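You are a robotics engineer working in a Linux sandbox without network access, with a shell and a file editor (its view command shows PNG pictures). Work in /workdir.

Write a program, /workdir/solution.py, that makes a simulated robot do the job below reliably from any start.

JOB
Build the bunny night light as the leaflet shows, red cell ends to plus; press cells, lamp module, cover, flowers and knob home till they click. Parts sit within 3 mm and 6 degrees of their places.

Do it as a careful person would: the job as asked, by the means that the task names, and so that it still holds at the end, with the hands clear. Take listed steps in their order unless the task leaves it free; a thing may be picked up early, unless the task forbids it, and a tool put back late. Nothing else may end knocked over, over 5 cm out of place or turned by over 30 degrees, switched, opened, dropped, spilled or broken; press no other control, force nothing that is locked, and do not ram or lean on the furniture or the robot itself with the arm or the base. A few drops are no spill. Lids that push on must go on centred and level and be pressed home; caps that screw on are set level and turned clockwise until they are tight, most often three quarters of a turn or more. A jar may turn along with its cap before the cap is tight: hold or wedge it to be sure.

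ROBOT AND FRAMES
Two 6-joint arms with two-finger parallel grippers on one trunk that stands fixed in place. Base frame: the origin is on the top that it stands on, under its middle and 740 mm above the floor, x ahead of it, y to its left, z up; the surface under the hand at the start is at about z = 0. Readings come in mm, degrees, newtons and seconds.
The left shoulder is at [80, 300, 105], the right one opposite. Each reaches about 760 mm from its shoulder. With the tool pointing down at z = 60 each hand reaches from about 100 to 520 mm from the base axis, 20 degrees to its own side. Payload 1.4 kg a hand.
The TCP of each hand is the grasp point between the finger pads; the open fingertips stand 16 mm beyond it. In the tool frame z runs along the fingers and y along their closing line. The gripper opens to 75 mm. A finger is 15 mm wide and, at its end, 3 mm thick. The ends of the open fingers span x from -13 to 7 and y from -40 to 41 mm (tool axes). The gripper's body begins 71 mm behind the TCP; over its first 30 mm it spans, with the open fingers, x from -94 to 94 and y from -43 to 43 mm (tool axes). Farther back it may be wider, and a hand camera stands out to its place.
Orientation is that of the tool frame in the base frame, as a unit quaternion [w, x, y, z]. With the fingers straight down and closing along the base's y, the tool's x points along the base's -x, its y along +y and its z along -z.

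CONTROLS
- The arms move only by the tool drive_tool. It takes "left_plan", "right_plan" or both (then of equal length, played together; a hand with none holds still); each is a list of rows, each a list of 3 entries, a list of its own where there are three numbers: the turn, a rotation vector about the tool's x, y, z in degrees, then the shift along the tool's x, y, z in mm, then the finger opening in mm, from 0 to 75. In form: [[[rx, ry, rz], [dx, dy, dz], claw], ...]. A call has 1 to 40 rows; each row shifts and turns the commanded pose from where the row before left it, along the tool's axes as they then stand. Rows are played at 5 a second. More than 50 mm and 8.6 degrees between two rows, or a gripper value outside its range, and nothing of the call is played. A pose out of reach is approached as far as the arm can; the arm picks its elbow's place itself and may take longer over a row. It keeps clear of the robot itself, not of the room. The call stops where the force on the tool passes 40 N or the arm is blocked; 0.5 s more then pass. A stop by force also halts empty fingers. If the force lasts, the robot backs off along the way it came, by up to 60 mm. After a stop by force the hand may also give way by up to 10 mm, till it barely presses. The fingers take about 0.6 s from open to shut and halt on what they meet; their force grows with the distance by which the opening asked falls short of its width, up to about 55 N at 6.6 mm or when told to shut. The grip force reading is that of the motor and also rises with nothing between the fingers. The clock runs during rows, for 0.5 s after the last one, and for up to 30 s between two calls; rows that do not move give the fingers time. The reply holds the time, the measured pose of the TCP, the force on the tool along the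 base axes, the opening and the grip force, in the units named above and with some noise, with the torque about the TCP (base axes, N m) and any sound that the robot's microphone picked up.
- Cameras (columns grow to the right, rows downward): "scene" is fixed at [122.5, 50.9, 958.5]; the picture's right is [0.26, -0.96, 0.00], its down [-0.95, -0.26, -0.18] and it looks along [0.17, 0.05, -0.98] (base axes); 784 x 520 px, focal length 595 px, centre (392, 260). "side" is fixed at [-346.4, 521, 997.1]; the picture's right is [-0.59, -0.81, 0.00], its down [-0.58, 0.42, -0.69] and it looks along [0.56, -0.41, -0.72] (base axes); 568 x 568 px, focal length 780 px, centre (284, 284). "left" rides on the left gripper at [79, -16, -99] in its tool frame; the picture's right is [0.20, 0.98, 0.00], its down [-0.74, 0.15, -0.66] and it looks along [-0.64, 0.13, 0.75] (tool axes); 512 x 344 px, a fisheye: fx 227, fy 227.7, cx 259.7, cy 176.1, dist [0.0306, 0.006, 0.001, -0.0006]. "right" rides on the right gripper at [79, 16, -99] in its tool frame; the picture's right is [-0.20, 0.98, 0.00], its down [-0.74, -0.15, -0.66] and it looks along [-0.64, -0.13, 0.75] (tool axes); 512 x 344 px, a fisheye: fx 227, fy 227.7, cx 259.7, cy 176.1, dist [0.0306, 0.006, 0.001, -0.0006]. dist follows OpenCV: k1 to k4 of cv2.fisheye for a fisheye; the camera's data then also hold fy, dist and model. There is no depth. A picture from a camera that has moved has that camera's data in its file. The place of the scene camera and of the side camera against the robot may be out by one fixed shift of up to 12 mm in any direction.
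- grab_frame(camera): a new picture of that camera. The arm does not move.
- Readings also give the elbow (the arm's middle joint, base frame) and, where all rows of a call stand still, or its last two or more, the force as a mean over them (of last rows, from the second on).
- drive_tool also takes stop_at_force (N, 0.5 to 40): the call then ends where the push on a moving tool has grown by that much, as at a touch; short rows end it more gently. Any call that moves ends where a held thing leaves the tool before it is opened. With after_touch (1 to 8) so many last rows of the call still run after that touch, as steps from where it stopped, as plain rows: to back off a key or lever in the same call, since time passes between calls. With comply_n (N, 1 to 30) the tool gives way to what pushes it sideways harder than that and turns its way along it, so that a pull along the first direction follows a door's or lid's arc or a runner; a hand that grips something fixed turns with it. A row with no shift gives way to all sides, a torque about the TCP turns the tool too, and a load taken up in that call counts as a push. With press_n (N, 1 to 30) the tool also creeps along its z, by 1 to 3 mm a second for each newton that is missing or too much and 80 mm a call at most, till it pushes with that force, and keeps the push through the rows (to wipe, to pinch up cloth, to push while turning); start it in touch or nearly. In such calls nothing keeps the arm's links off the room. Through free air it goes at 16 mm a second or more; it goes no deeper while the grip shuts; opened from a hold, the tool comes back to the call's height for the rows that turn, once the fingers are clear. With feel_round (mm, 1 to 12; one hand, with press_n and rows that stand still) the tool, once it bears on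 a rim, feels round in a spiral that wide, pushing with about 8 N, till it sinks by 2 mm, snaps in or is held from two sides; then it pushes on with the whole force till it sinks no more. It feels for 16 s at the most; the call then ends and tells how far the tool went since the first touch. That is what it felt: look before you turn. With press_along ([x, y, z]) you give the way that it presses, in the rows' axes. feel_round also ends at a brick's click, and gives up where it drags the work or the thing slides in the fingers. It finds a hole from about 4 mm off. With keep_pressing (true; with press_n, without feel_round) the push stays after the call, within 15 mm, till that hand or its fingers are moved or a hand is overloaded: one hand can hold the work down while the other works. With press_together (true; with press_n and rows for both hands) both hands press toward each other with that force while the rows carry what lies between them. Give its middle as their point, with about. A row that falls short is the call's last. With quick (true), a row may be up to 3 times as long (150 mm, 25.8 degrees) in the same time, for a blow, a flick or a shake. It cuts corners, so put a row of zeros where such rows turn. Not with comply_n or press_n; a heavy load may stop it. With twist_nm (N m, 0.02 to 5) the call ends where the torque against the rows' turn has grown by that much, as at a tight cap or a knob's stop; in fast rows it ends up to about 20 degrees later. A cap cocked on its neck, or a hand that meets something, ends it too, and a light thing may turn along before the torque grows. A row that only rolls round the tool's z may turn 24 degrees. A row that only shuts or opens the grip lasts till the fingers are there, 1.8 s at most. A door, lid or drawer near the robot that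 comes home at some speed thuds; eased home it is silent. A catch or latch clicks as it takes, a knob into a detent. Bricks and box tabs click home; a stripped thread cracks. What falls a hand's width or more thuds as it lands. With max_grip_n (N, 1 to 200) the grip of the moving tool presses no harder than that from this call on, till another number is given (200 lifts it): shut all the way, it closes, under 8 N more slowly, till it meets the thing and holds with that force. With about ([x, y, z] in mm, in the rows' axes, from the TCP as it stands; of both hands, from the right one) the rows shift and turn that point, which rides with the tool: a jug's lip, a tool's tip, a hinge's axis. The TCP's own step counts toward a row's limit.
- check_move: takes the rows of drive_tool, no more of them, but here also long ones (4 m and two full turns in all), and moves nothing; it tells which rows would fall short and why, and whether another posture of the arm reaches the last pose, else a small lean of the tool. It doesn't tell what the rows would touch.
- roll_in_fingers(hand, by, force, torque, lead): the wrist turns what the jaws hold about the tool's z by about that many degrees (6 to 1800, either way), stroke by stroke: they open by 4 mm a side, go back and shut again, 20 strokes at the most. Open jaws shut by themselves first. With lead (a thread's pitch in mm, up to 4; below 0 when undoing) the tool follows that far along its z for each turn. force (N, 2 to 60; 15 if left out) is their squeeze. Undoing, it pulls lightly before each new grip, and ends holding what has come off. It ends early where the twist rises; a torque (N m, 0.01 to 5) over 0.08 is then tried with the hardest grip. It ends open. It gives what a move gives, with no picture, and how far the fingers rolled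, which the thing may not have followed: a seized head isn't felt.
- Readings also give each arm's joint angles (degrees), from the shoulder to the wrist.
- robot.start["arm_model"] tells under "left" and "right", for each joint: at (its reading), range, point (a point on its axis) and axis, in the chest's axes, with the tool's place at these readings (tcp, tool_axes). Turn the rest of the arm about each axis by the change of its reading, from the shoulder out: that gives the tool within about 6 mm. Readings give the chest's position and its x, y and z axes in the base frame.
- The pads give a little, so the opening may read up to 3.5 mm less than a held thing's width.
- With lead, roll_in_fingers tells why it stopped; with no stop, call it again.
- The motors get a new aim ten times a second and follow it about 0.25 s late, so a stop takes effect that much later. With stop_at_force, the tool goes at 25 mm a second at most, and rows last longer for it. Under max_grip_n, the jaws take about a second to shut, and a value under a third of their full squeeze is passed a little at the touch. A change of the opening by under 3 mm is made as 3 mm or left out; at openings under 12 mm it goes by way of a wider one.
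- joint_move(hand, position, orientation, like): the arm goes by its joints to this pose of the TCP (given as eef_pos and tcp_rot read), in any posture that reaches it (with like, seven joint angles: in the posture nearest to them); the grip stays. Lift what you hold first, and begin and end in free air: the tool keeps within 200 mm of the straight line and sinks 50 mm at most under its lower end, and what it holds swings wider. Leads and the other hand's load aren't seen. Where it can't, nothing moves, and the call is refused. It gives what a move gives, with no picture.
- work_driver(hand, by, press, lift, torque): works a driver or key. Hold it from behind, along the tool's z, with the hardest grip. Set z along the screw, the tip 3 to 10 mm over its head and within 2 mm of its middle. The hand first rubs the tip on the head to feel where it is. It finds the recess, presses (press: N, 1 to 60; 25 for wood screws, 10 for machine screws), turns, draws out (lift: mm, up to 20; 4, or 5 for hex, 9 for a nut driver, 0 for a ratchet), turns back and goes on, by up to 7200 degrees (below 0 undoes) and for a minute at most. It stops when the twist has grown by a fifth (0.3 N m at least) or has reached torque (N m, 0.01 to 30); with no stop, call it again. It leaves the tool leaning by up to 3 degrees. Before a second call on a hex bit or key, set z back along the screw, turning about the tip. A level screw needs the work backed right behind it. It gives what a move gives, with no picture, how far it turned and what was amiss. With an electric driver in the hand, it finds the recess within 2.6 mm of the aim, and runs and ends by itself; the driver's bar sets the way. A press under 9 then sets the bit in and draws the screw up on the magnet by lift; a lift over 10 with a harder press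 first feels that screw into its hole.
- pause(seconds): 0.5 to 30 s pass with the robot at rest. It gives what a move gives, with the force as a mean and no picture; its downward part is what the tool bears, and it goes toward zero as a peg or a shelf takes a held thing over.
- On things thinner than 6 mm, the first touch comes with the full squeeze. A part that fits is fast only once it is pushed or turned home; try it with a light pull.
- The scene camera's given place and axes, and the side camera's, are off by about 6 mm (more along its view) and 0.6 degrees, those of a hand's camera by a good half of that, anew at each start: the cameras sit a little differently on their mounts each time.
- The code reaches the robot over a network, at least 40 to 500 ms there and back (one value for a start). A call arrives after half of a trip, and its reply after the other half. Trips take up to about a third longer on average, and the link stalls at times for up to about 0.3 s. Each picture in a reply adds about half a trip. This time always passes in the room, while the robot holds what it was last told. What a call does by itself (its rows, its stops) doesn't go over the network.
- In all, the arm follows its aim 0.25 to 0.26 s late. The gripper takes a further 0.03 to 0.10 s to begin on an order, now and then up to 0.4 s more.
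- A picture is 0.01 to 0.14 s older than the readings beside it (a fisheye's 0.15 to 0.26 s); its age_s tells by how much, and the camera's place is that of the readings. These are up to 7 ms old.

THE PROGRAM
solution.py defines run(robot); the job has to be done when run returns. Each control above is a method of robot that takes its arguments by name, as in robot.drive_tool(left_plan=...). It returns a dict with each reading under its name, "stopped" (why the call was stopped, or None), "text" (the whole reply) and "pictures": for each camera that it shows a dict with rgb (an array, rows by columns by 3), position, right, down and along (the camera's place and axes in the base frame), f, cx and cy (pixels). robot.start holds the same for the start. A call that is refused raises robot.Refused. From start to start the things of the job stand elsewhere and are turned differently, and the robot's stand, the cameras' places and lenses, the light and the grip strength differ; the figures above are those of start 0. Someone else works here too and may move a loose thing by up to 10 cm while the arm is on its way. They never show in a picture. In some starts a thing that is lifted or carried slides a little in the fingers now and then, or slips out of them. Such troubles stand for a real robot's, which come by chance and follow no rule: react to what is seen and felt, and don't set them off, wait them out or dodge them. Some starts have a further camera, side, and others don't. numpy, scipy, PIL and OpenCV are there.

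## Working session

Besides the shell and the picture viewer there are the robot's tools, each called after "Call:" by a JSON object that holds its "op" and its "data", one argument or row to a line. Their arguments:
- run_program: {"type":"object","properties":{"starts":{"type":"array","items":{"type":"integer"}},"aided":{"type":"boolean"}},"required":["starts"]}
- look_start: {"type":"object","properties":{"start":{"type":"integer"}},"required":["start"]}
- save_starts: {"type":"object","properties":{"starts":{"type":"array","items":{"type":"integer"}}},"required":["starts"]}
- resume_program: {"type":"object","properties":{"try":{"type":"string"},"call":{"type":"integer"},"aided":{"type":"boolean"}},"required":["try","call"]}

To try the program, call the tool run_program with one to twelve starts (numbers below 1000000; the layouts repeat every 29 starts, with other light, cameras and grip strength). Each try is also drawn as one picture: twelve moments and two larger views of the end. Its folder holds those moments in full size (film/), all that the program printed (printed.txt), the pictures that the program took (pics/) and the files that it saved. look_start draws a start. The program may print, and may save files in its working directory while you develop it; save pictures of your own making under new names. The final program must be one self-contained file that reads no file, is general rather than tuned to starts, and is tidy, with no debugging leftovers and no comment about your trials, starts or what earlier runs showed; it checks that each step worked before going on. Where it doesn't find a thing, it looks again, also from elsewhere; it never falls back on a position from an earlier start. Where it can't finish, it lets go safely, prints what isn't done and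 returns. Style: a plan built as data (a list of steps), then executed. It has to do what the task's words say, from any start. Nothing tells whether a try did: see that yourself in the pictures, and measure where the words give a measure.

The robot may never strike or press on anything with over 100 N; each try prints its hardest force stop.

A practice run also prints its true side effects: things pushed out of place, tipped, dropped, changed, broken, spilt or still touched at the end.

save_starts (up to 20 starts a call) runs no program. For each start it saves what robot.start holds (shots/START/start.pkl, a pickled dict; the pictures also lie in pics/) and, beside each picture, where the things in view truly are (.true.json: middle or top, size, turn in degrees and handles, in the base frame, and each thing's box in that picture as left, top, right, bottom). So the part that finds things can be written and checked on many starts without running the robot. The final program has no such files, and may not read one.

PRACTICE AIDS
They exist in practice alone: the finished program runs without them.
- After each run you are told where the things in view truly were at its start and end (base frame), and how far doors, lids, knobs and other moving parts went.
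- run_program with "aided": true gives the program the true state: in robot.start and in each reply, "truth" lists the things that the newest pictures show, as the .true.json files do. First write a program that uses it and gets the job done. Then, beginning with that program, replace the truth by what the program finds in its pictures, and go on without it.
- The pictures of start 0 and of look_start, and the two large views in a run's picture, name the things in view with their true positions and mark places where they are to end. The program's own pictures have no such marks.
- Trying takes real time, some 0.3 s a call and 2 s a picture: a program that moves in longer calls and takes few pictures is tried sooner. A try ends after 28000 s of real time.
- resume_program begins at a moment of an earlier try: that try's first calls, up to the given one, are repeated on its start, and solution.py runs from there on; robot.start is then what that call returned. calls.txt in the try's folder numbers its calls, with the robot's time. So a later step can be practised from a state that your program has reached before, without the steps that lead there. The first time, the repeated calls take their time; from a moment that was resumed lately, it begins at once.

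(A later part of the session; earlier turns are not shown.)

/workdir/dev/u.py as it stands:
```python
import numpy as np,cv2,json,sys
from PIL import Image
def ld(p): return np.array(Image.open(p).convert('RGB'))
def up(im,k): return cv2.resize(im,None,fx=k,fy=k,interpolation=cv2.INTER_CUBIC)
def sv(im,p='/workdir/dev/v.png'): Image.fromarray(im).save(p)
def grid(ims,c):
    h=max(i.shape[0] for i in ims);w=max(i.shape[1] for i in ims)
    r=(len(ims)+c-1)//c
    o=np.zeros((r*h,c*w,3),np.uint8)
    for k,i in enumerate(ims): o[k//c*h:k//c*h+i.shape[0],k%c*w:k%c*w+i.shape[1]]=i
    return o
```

Call:
{"op": "run_program", "data": {
  "starts": [0],
  "aided": true
}}

```text
start 0: the program ran to its end; ended at 111 s after 92 calls; force stops 0; side effects: none; picture: runs/004_start0/film.png
truly, at the start (base frame, mm): night light base middle [306.0, 31.0, 29.0], turned -91.0 degrees; yellow diffuser middle [384.0, -213.0, 27.0], turned -85.0 degrees; hollow bunny shade middle [217.0, 200.0, 47.0], turned -71.0 degrees; battery cell middle [298.0, -117.0, 16.0], turned -87.0 degrees; battery cell middle [343.0, -115.0, 16.0], turned -87.0 degrees; lamp module middle [319.0, -211.0, 25.0], turned -87.0 degrees; green lamp cover middle [381.0, 245.0, 32.0], turned -89.0 degrees; wooden dimmer knob middle [397.0, -147.0, 18.0], turned -87.0 degrees; pink flower peg middle [450.0, -103.0, 16.0], turned -87.0 degrees; pink flower peg middle [454.0, -158.0, 16.0], turned -87.0 degrees; pink flower peg middle [457.0, -213.0, 16.0], turned -87.0 degrees; night light cover board middle [331.0, 245.0, 5.0], turned -89.0 degrees; night light fittings board middle [376.0, -168.0, 6.0], turned -87.0 degrees; night light leaflet middle [609.0, 37.0, 133.0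], turned -82.0 degrees
truly, at the end (base frame, mm): night light base middle [306.0, 31.0, 29.0], turned -91.0 degrees; yellow diffuser middle [384.0, -213.0, 27.0], turned -85.0 degrees; hollow bunny shade middle [217.0, 200.0, 47.0], turned -71.0 degrees; battery cell middle [298.0, -117.0, 16.0], turned -87.0 degrees; battery cell middle [343.0, -115.0, 16.0], turned -87.0 degrees; lamp module middle [319.0, -211.0, 25.0], turned -87.0 degrees; green lamp cover middle [381.0, 245.0, 32.0], turned -89.0 degrees; wooden dimmer knob middle [397.0, -147.0, 18.0], turned -87.0 degrees; pink flower peg middle [450.0, -103.0, 16.0], turned -87.0 degrees; pink flower peg middle [454.0, -158.0, 16.0], turned -87.0 degrees; pink flower peg middle [457.0, -213.0, 16.0], turned -87.0 degrees; night light cover board middle [331.0, 245.0, 5.0], turned -89.0 degrees; night light fittings board middle [376.0, -168.0, 6.0], turned -87.0 degrees; night light leaflet middle [609.0, 37.0, 133.0], turned -82.0 degrees
0.1] F [0.2, -0.5, 0.6] op 75.0 0.2 q [29.3, 22.3, 0.0, 93.4, 63.2, 89.9, 29.2]
right want [ 350. -211.   75.] err [ 1.7  4.  -7.1] [-0.2  0.3 -0.2] F [1.0, 0.3, 0.5] op 75.0 0.1 q [15.5, 18.2, 0.0, 96.5, 65.7, 90.1, 15.7]
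right want [ 330. -190.   75.] err [-1.5 -3.5  1.8] [-0.   0.5 -0.5] F [0.6, 0.8, 0.7] op 75.0 0.0 q [26.3, 12.8, 0.0, 101.4, 66.3, 89.8, -33.1]
right want [ 330. -230.   75.] err [-0.4  0.8  0.1] [-0.   0.4  1.2] F [0.7, -0.2, 0.1] op 75.0 0.1 q [6.5, 6.4, 0.0, 109.3, 64.8, 90.0, 65.3]
right want [ 420. -147.   60.] err [ 0.3 -2.6  2.3] [ 0.5 -1.1 -1. ] F [-1.8, -0.5, -0.8] op 75.0 0.0 q [20.3, 35.8, 0.0, 71.5, 71.5, 89.9, 21.3]
right want [ 455. -158.   55.] err [-2.5  2.6  1.1] [0.  0.  0.2] F [-2.0, 0.0, -0.5] op 75.0 0.0 q [18.3, 45.4, 0.0, 57.1, 77.6, 90.0, 18.1]
right want [ 420. -147.   60.] err [ 3.3 -2.2 -5.4] [-0.7  1.4 -0.2] F [1.5, 1.0, 1.2] op 75.0 0.0 q [26.9, 37.2, 0.0, 71.4, 73.0, 90.0, -42.9]
right want [ 330. -280.  120.] err [3.1 2.7 1.3] [ 0.3 -1.1  1. ] F [0.9, 0.0, 0.1] op 75.0 0.0 q [4.1, 8.9, 0.0, 95.6, 74.3, 89.7, 3.1]
left want [381. 245. 100.] err [ 1.4  0.7 -2.8] [-0.3  0.9 -0.1] F [1.0, -0.9, 0.5] op 75.0 0.0 q [8.2, 22.7, 0.0, 83.8, 74.4, 89.5, 8.1]
left want [381. 245.  75.] err [0.7 0.8 1.1] [-0.1 -0.2  0.3] F [1.3, 0.1, 1.3] op 75.0 0.1 q [8.4, 21.9, 0.0, 89.5, 68.4, 90.0, 8.7]
left want [381. 245.  80.] err [-1.  -0.8 -1.3] [0.4 0.2 0.7] F [1.0, -0.1, -0.3] op 75.0 0.1 q [16.3, 17.8, 0.0, 94.5, 67.9, 90.3, -53.0]
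left want [381. 245.  80.] err [-0.6 -0.4  2.5] [ 0.3 -0.4 -1.1] F [0.9, -0.8, -0.7] op 75.0 0.2 q [2.6, 14.4, 0.0, 98.0, 67.3, 90.3, 71.5]
left want [330. 245. 120.] err [ 0.4  0.4 -1.8] [0.2 0.  1.1] F [1.2, -0.1, 0.2] op 75.0 0.1 q [9.8, 10.2, 0.0, 95.0, 74.8, 90.2, 10.9]
left want [230. 200. 120.] err [1.9 1.9 1.1] [-0.2 -0.3 -0.5] F [1.6, -0.2, 0.7] op 75.0 0.1 q [24.5, -8.0, 0.0, 112.8, 74.8, 89.9, 24.0]
left want [217. 200. 120.] err [ 0.  -2.8  2. ] [-0.4 -0.4  0.4] F [0.8, -0.2, -0.5] op 75.0 0.1 q [39.8, -11.0, 0.0, 115.1, 75.3, 89.8, -29.9]
left want [217. 200. 120.] err [-0.9 -0.5  0.3] [-0.1  0.2  0.2] F [0.3, 0.0, 0.5] op 75.0 0.0 q [46.2, -19.1, 0.0, 121.5, 77.7, 89.8, -83.6]
  !! ['left hand out of reach, approached as far as the arm can: row 6 (row 6: joint 6 at its end (1 is at the shoulder); short by 1.0 mm and 6.0 degrees)'] None
left want [217. 200. 120.] err [-3.7 -1.4  0.7] [ -0.1  -0.2 138.2] F [0.6, -1.0, 0.4] op 75.0 0.1 q [46.0, -24.9, 0.0, 124.9, 80.1, 90.1, -115.8]
```

```bash
cd /workdir; cut -c1-220 runs/004_start0/printed.txt | head -56; cd dev; python3 -c "
from u import *
d='../runs/004_start0/'
sv(grid([up(ld(d+n+'.png')[0:200,100:420][::-1,::-1],2.5) for n in('b1','b3','b4','b5','b6','b7')],2))"
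```

```text
[{'name': 'night light base', 'centre': [306.0, 31.0, 29.0], 'size': [150.0, 120.0, 58.0], 'yaw': -91.0, 'tilt': 0, 'foot_top_z': [0.0, 58.0]}, {'name': 'yellow diffuser', 'centre': [384.0, -213.0, 27.0], 'size': [26.0, 
right want [ 330. -100.  110.] err [-3.7 -1.7  4.9] [0.4 0.2 0.3] F [-1.3, -0.5, -0.8] op 75.0 0.0 q [34.6, 22.7, 0.0, 79.6, 77.6, 89.6, 14.3]
right want [300.  20.  90.] err [ 4.1  3.  -2.7] [ 0.3 -0.2 -0.6] F [-1.3, -1.9, -0.2] op 75.0 0.1 q [51.6, 41.5, 0.0, 56.5, 81.5, 90.0, 12.2]
dict_keys(['stopped', 'text', 'taken', 'truth', 'pictures']) taken
0 0 [0. 0. 0.] [ 0.  -0.1 -0. ] [-1.9, -0.8, -0.7]
0 1 [-0.1  0.2 -0.1] [0. 0. 0.] [0.4, -0.5, 0.4]
0 1 [ 1.  -0.5  1.2] [0.  0.3 0. ] [0.8, -0.2, 0.6]
0 1 [ 1.5 -0.2  1.1] [0.1 0.3 0. ] [0.4, 0.7, -0.8]
0 1 [ 3.2 -0.4  3.9] [ 0.1  0.9 -0. ] [0.5, 0.7, 0.7]
0 1 [-0.1 -0.2 -0. ] [0. 0. 0.] [2.1, 1.2, 0.5]
0 1 [ 0.4 -0.2  0.8] [0.2 0.1 0. ] [2.0, 2.2, 1.2]
0 -1 [ 0.4 -0.   0.3] [-0.   0.1 -0. ] [0.3, -0.1, 0.3]
0 -1 [-0.1  0.2 -0. ] [0. 0. 0.] [-0.8, -0.9, 0.1]
0 -1 [-0.1 -0.2 -0. ] [0. 0. 0.] [0.4, 0.2, -0.2]
0 -1 [-1.3  0.1 -1.4] [-0.1 -0.3 -0. ] [-1.0, -0.1, -1.2]
0 -1 [-2.5  0.2 -2.6] [-0.  -0.6  0. ] [0.0, -1.1, -1.0]
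0 -1 [-2.4  0.9 -2. ] [-0.2 -0.5  0. ] [-0.9, -2.1, -1.2]
1 0 [0. 0. 0.] [0. 0. 0.] [-0.8, -1.5, -0.4]
1 1 [ 0.   0.3 -0.4] [-0.   0.1 -0.1] [-1.6, -2.4, -0.9]
1 1 [0.  0.4 0. ] [ 0.  -0.1 -0. ] [-0.6, -0.9, 0.2]
1 1 [0.3 0.6 0.1] [-0.   0.  -0.1] [-1.6, -1.7, -0.7]
1 1 [ 0.3  1.  -0.3] [0. 0. 0.] [-1.5, -1.0, 0.1]
1 1 [-0.   0.2  0.1] [0. 0. 0.] [-0.5, -1.0, -0.8]
1 1 [ 0.   1.1 -0.7] [-0.  -0.  -0.3] [-0.3, -0.8, -1.2]
1 -1 [-0.2 -0.1  0. ] [0. 0. 0.] [0.5, -0.2, -0.1]
1 -1 [-0.2 -0.3  0.1] [ 0.  -0.   0.1] [-0.3, -0.2, -0.1]
1 -1 [ 0.2 -1.  -0.2] [-0.   0.1  0. ] [-0.8, -1.2, -0.3]
1 -1 [-0.3 -0.5  0.2] [0. 0. 0.] [-0.3, -0.3, 0.4]
1 -1 [0. 0. 0.] [0. 0. 0.] [-0.5, 1.1, -0.2]
1 -1 [ 0.1 -0.1 -0. ] [0. 0. 0.] [0.4, -0.5, 0.9]
2 0 [0. 0. 0.] [0. 0. 0.] [0.3, -0.2, 0.4]
2 1 [ 0.4 -0.   0.5] [0. 0. 0.] [1.1, 0.9, 0.2]
2 1 [ 0.  -0.5  0.2] [0.1 0.  0.1] [0.1, 0.0, 0.6]
2 1 [0.  0.1 0.7] [0. 0. 0.] [-0.2, 1.1, -0.2]
2 1 [-0.5  0.1  0.2] [-0.1 -0.  -0.1] [-0.1, -0.6, -0.9]
2 1 [0.2 0.  1.9] [0. 0. 0.] [-0.2, 0.5, 0.8]
2 1 [0.1 0.1 0.1] [0. 0. 0.] [1.1, 1.2, 1.0]
2 -1 [0. 0. 0.] [0. 0. 0.] [0.2, 0.3, -0.3]
2 -1 [-0.  -0.3 -0. ] [ 0.1  0.1 -0. ] [0.0, -1.1, 0.1]
2 -1 [ 0.1 -0.  -0.2] [0. 0. 0.] [0.2, 0.4, 0.7]
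2 -1 [0.  0.  0.1] [0. 0. 0.] [-0.5, 0.2, -1.0]
2 -1 [ 0.1 -0.  -0.1] [0. 0. 0.] [-0.6, -0.6, -0.3]
2 -1 [-0.  -0.3 -0.7] [0. 0. 0.] [-0.8, -0.8, -0.1]
right want [310.  35.  75.] err [ 0.6 -0.9  2.2] [ 0.2 -0.3 -0.2] F [-1.6, -2.2, -0.8] op 75.0 0.0 q [51.9, 45.5, 0.0, 52.0, 82.2, 90.0, 12.1]
right want [310.  31.  75.] err [-2.5 -0.5 -7.1] [-1.3  1.   0.8] F [0.1, -1.4, -0.7] op 75.0 0.0 q [48.7, 41.7, 0.0, 60.9, 79.0, 90.2, 47.9]
right want [310.  21.  75.] err [ 0.2  0.9 -1.2] [-0.1 -0.1  0.1] F [1.5, 0.9, 0.5] op 75.0 0.1 q [46.2, 33.2, 0.0, 73.2, 73.7, 90.2, 76.0]
right want [306.  25.  75.] err [ 3.9 -0.9  1.5] [ 0.2 -0.3 -1.3] F [1.0, 1.1, 0.8] op 75.0 0.2 q [55.8, 40.8, 0.0, 60.3, 78.7, 90.2, -32.9]
right want [300.  25.  75.] err [ 0.4 -0.9 -0.2] [-0.4  0.2 -0.2] F [1.6, 0.5, -0.1] op 75.0 0.2 q [59.5, 32.6, 0.0, 73.9, 73.9, 90.1, -75.3]
right want [306. -10.  45.] err [-0.9  2.4  4.6] [ 0.9 -0.7  1.3] F [-0.2, 0.2, 1.0] op 75.0 0.0 q [54.1, 32.4, 0.0, 79.9, 66.6, 90.0, -37.2]
right want [300.   0.  55.] err [ 0.2 -1.6  0.3] [ 0.5 -0.3 -0.1] F [0.4, -0.5, 0.5] op 75.0 0.1 q [50.5, 35.5, 0.0, 73.7, 70.2, 89.9, 5.6]
right want [320. -20. 100.] err [-0.5  1.6 -3.7] [-0.7  0.6  0. ] F [-1.2, -0.2, -1.3] op 75.0 0.0 q [44.6, 35.7, 0.0, 64.2, 80.9, 90.0, 24.6]
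right want [ 330. -150.   80.] err [1.  0.7 0.7] [-0.3  0.2 -0.7] F [0.0, 0.2, 0.0] op 75.0 0.0 q [27.9, 18.8, 0.0, 92.8, 68.8, 90.2, 8.6]
right want [ 340. -116.   50.] err [ 0.2 -1.9  6.4] [ 0.7 -1.   0.1] F [0.2, -0.5, 0.6] op 75.0 0.2 q [29.3, 22.3, 0.0, 93.4, 63.2, 89.9, 29.2]
right want [ 350. -211.   75.] err [ 1.7  4.  -7.1] [-0.2  0.3 -0.2] F [1.0, 0.3, 0.5] op 75.0 0.1 q [15.5, 18.2, 0.0, 96.5, 65.7, 90.1, 15.7]
right want [ 330. -190.   75.] err [-1.5 -3.5  1.8] [-0.   0.5 -0.5] F [0.6, 0.8, 0.7] op 75.0 0.0 q [26.3, 12.8, 0.0, 101.4, 66.3, 89.8, -33.1]
right want [ 330. -230.   75.] err [-0.4  0.8  0.1] [-0.   0.4  1.2] F [0.7, -0.2, 0.1] op 75.0 0.1 q [6.5, 6.4, 0.0, 109.3, 64.8, 90.0, 65.3]
```

View /workdir/dev/v.png

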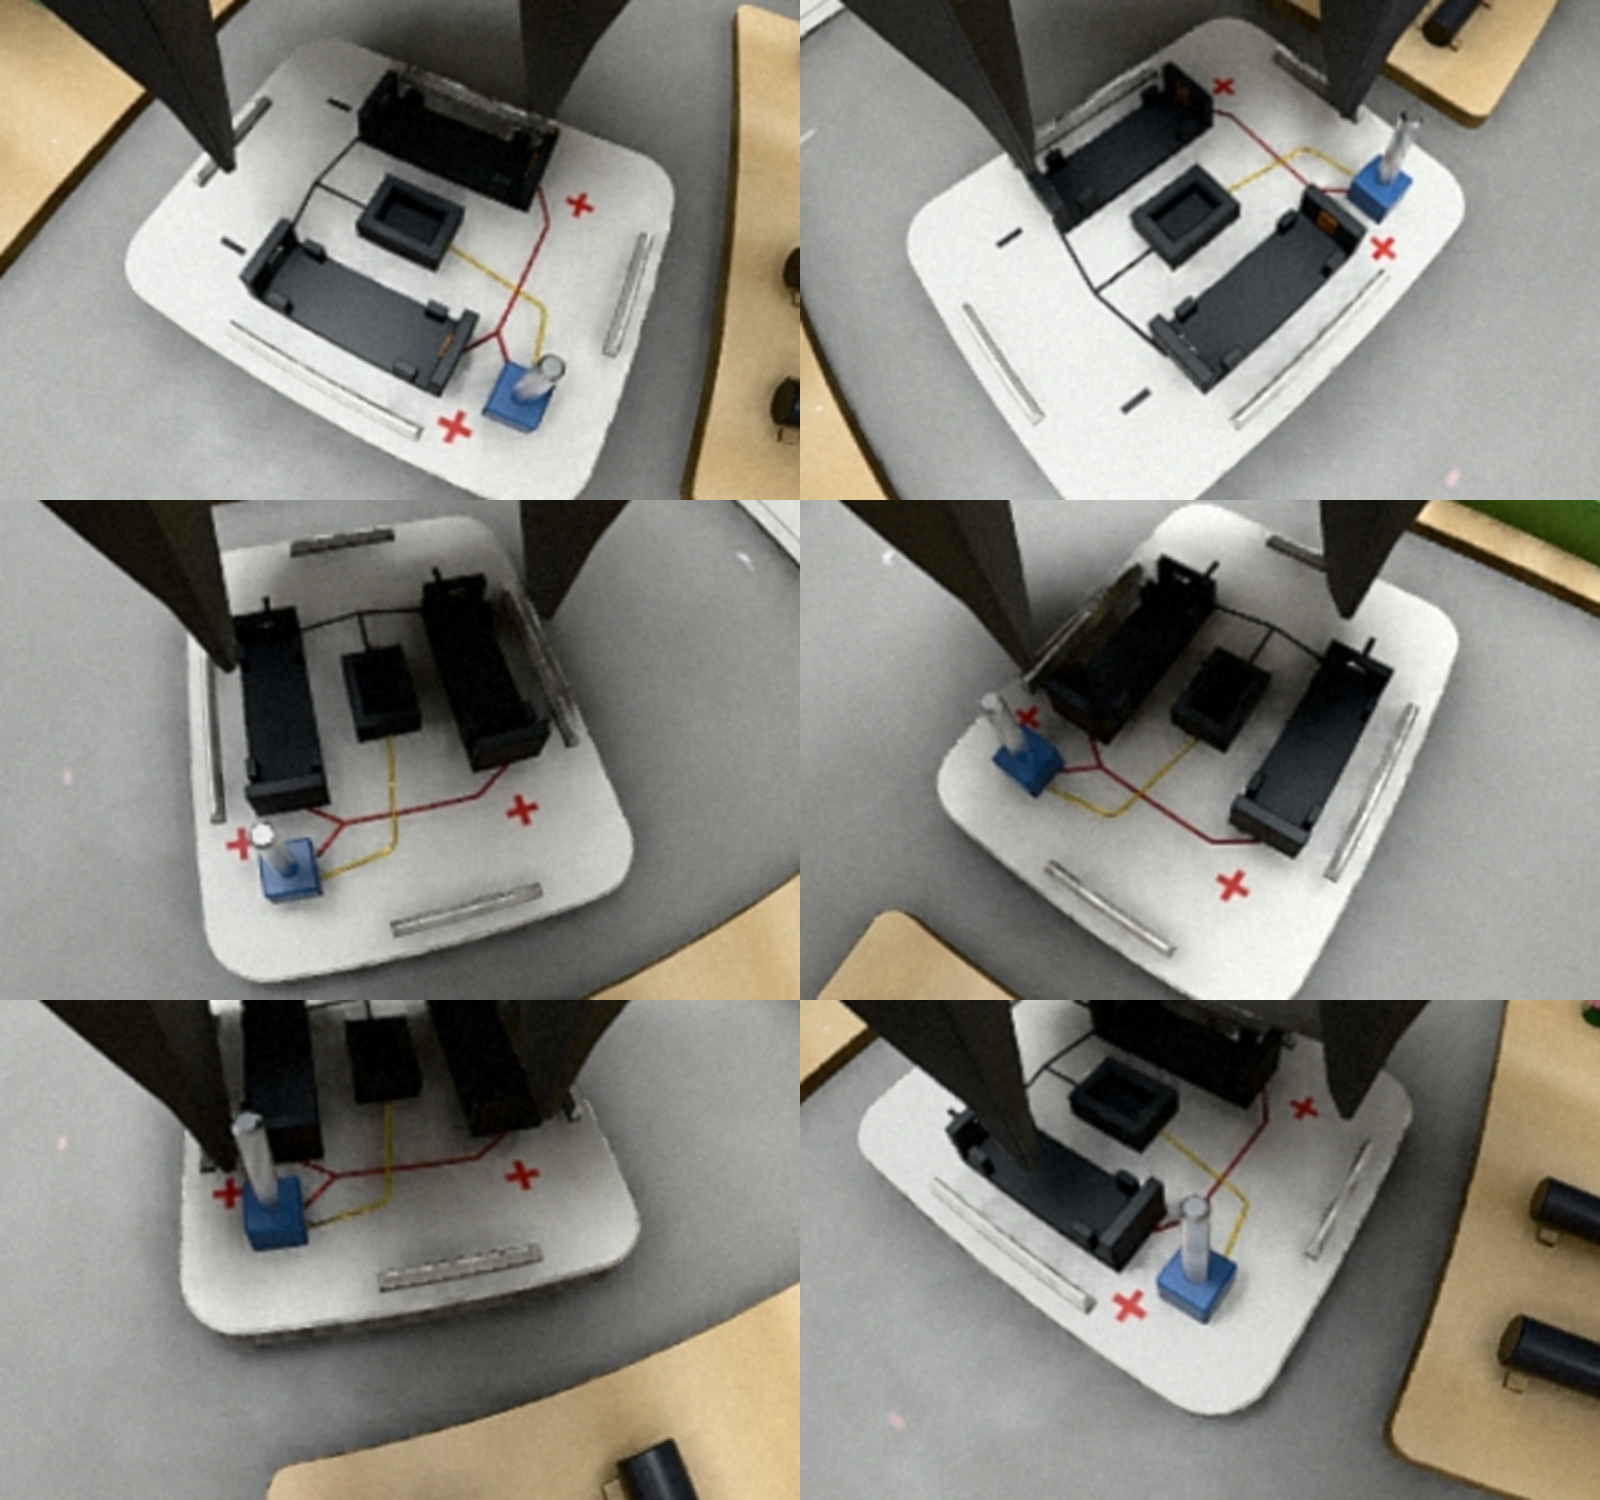

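```bash
cd /workdir/dev; python3 -c "
from u import *
d='../runs/004_start0/'
sv(grid([up(ld(d+n+'.png')[0:200,100:420][::-1,::-1],2.5) for n in('f1','f2','f3','f4','f5','f6')],2))
sv(grid([up(ld(d+n+'.png')[0:200,100:420][::-1,::-1],2.5) for n in('c0','c2','c3','c5','c6','c7')],2),'v2.png')"
```

```text
(no output)
```

View /workdir/dev/v.png

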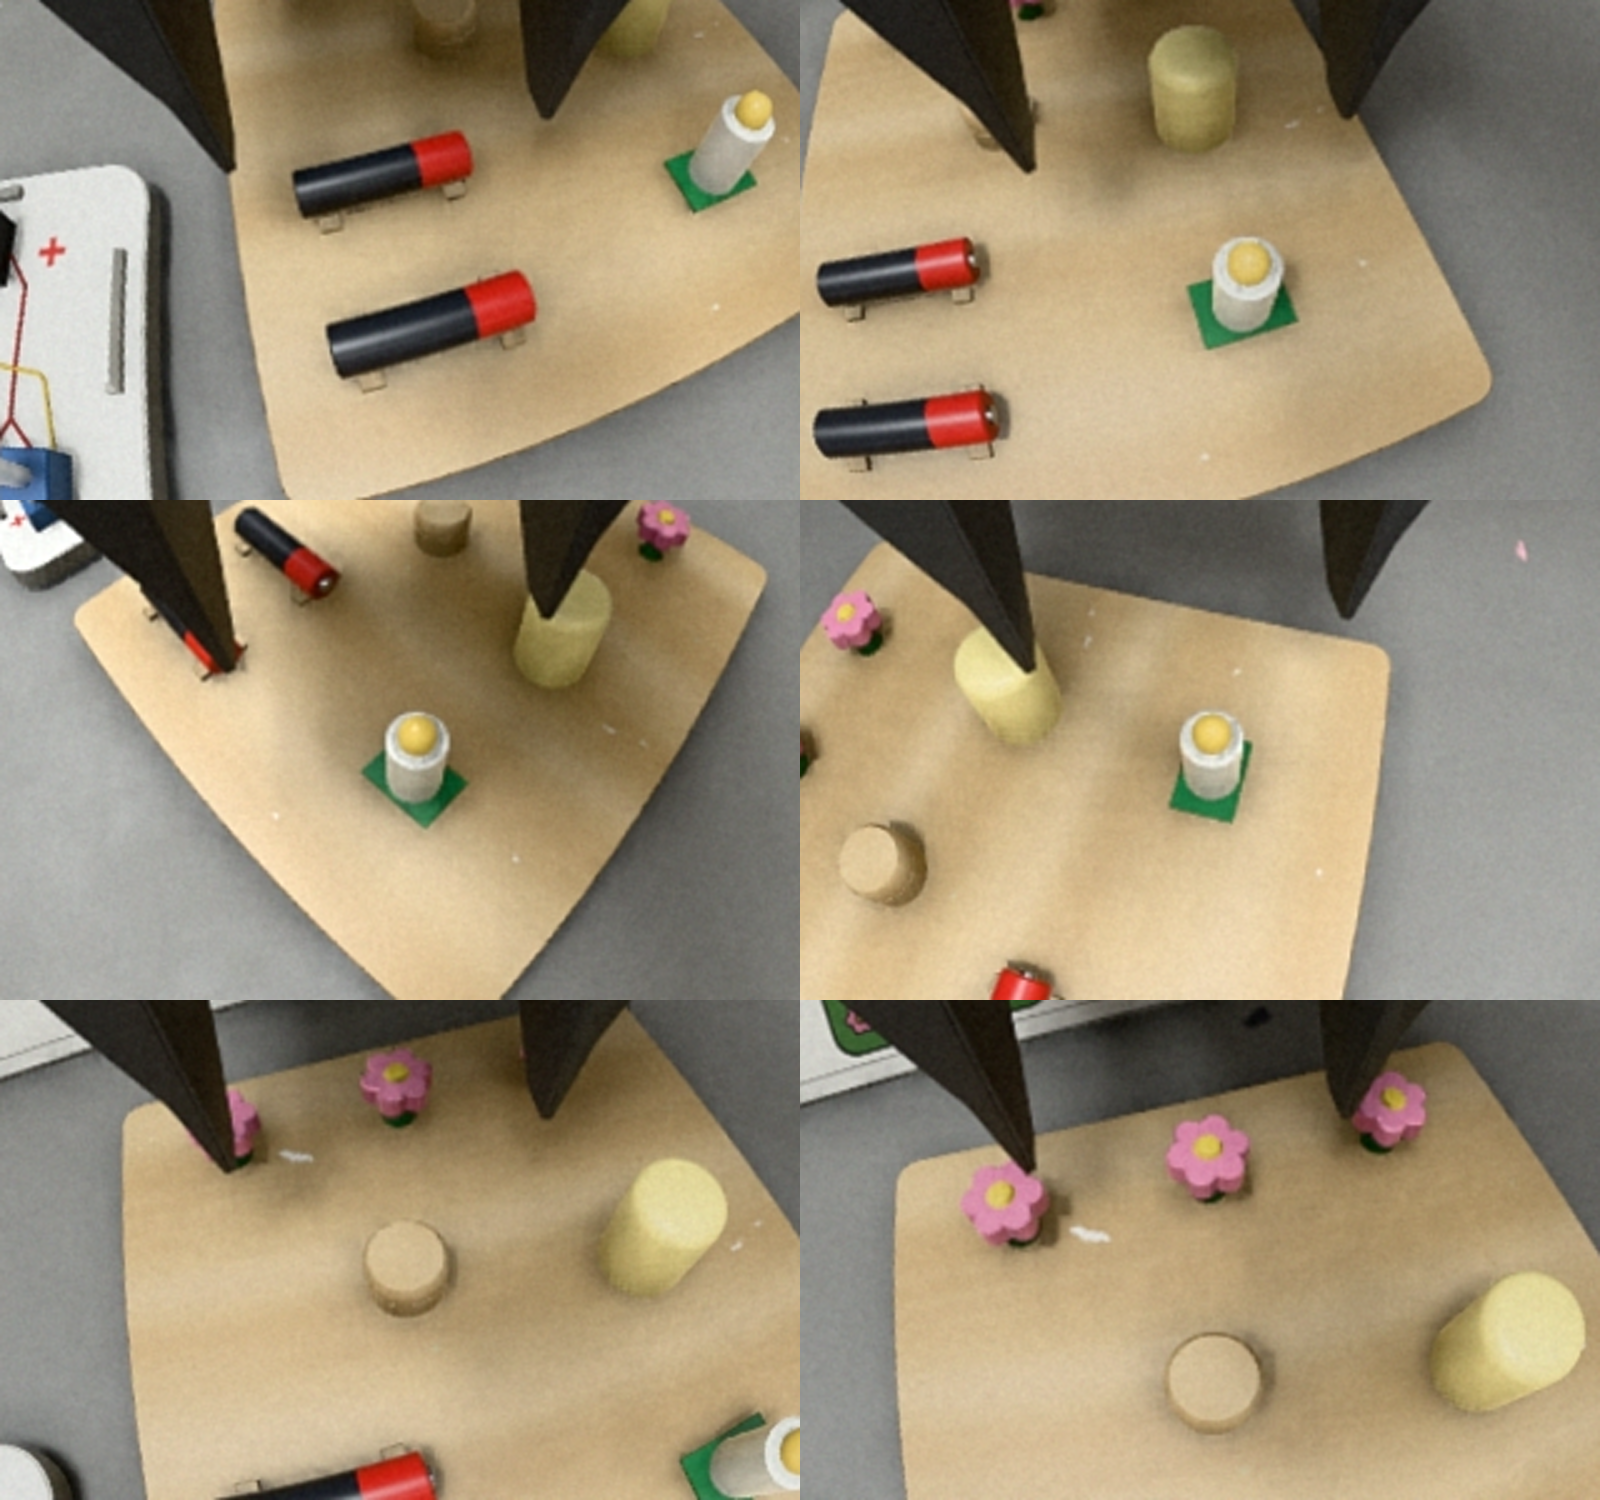

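View /workdir/dev/v2.png

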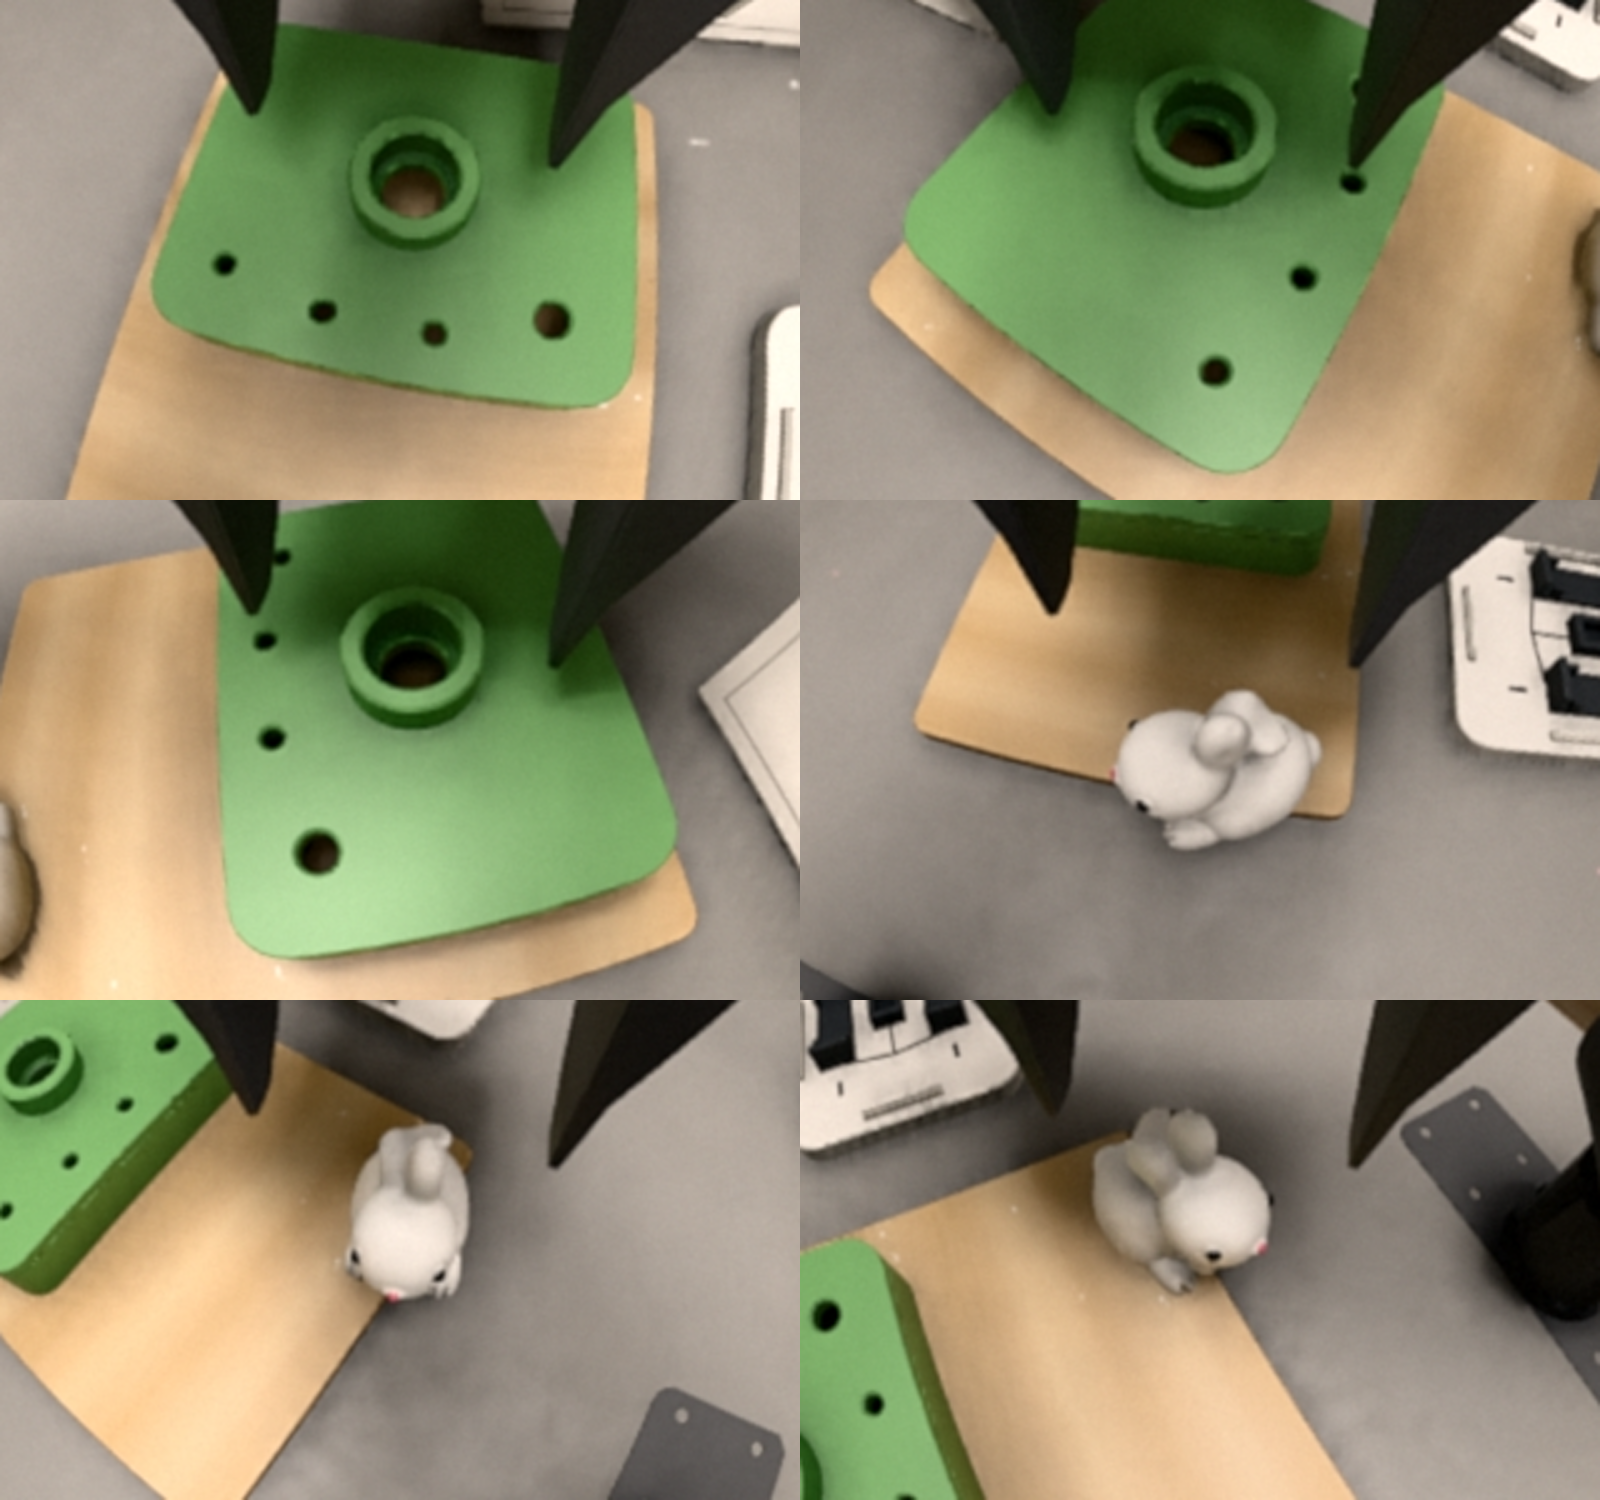

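```bash
cd /workdir/dev; cat > leaf.py <<'E'
from u import *
import pickle
# rectify leaflet from several scene/side pictures and average
acc=[]
for s in range(29):
    d=pickle.load(open(f'../shots/{s}/start.pkl','rb'))
    t=[x for x in json.load(open(f'../shots/{s}/pics/000_scene.true.json'))['things'] if 'leaflet' in x['name']][0]
    print(s,t['box'],end='; ')
d=pickle.load(open(f'../shots/9/start.pkl','rb'))
a=up(d['pictures']['scene']['rgb'][0:160,270:620],4)
d=pickle.load(open(f'../shots/15/start.pkl','rb'))
b=d['pictures']['scene']['rgb']
M=cv2.getRotationMatrix2D((620,150),30,1); M[:,2]+=[-620+175,-150+130]; M*=4
b=cv2.warpAffine(b,M,(1400,1000),flags=cv2.INTER_CUBIC)
sv(np.vstack([a,b]))
E
python3 leaf.py
```

```text
0 [347, 0, 663, 160]; 1 [181, 0, 472, 140]; 2 [17, 0, 351, 326]; 3 [370, 0, 732, 208]; 4 [417, 40, 769, 338]; 5 [339, 8, 599, 209]; 6 [467, 5, 770, 364]; 7 [310, 0, 621, 172]; 8 [446, 0, 784, 244]; 9 [268, 0, 599, 155]; 10 [210, 0, 539, 167]; 11 [449, 34, 743, 346]; 12 [245, 0, 573, 126]; 13 [559, 91, 784, 427]; 14 [364, 0, 734, 239]; 15 [450, 0, 784, 330]; 16 [435, 0, 784, 311]; 17 [161, 0, 463, 186]; 18 [434, 0, 784, 297]; 19 [474, 191, 662, 457]; 20 [500, 155, 638, 409]; 21 [393, 327, 717, 520]; 22 [477, 2, 784, 364]; 23 [20, 196, 294, 520]; 24 [331, 19, 589, 205]; 25 [460, 208, 741, 495]; 26 [273, 0, 587, 169]; 27 [30, 0, 348, 306]; 28 [500, 0, 784, 397]; 
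```

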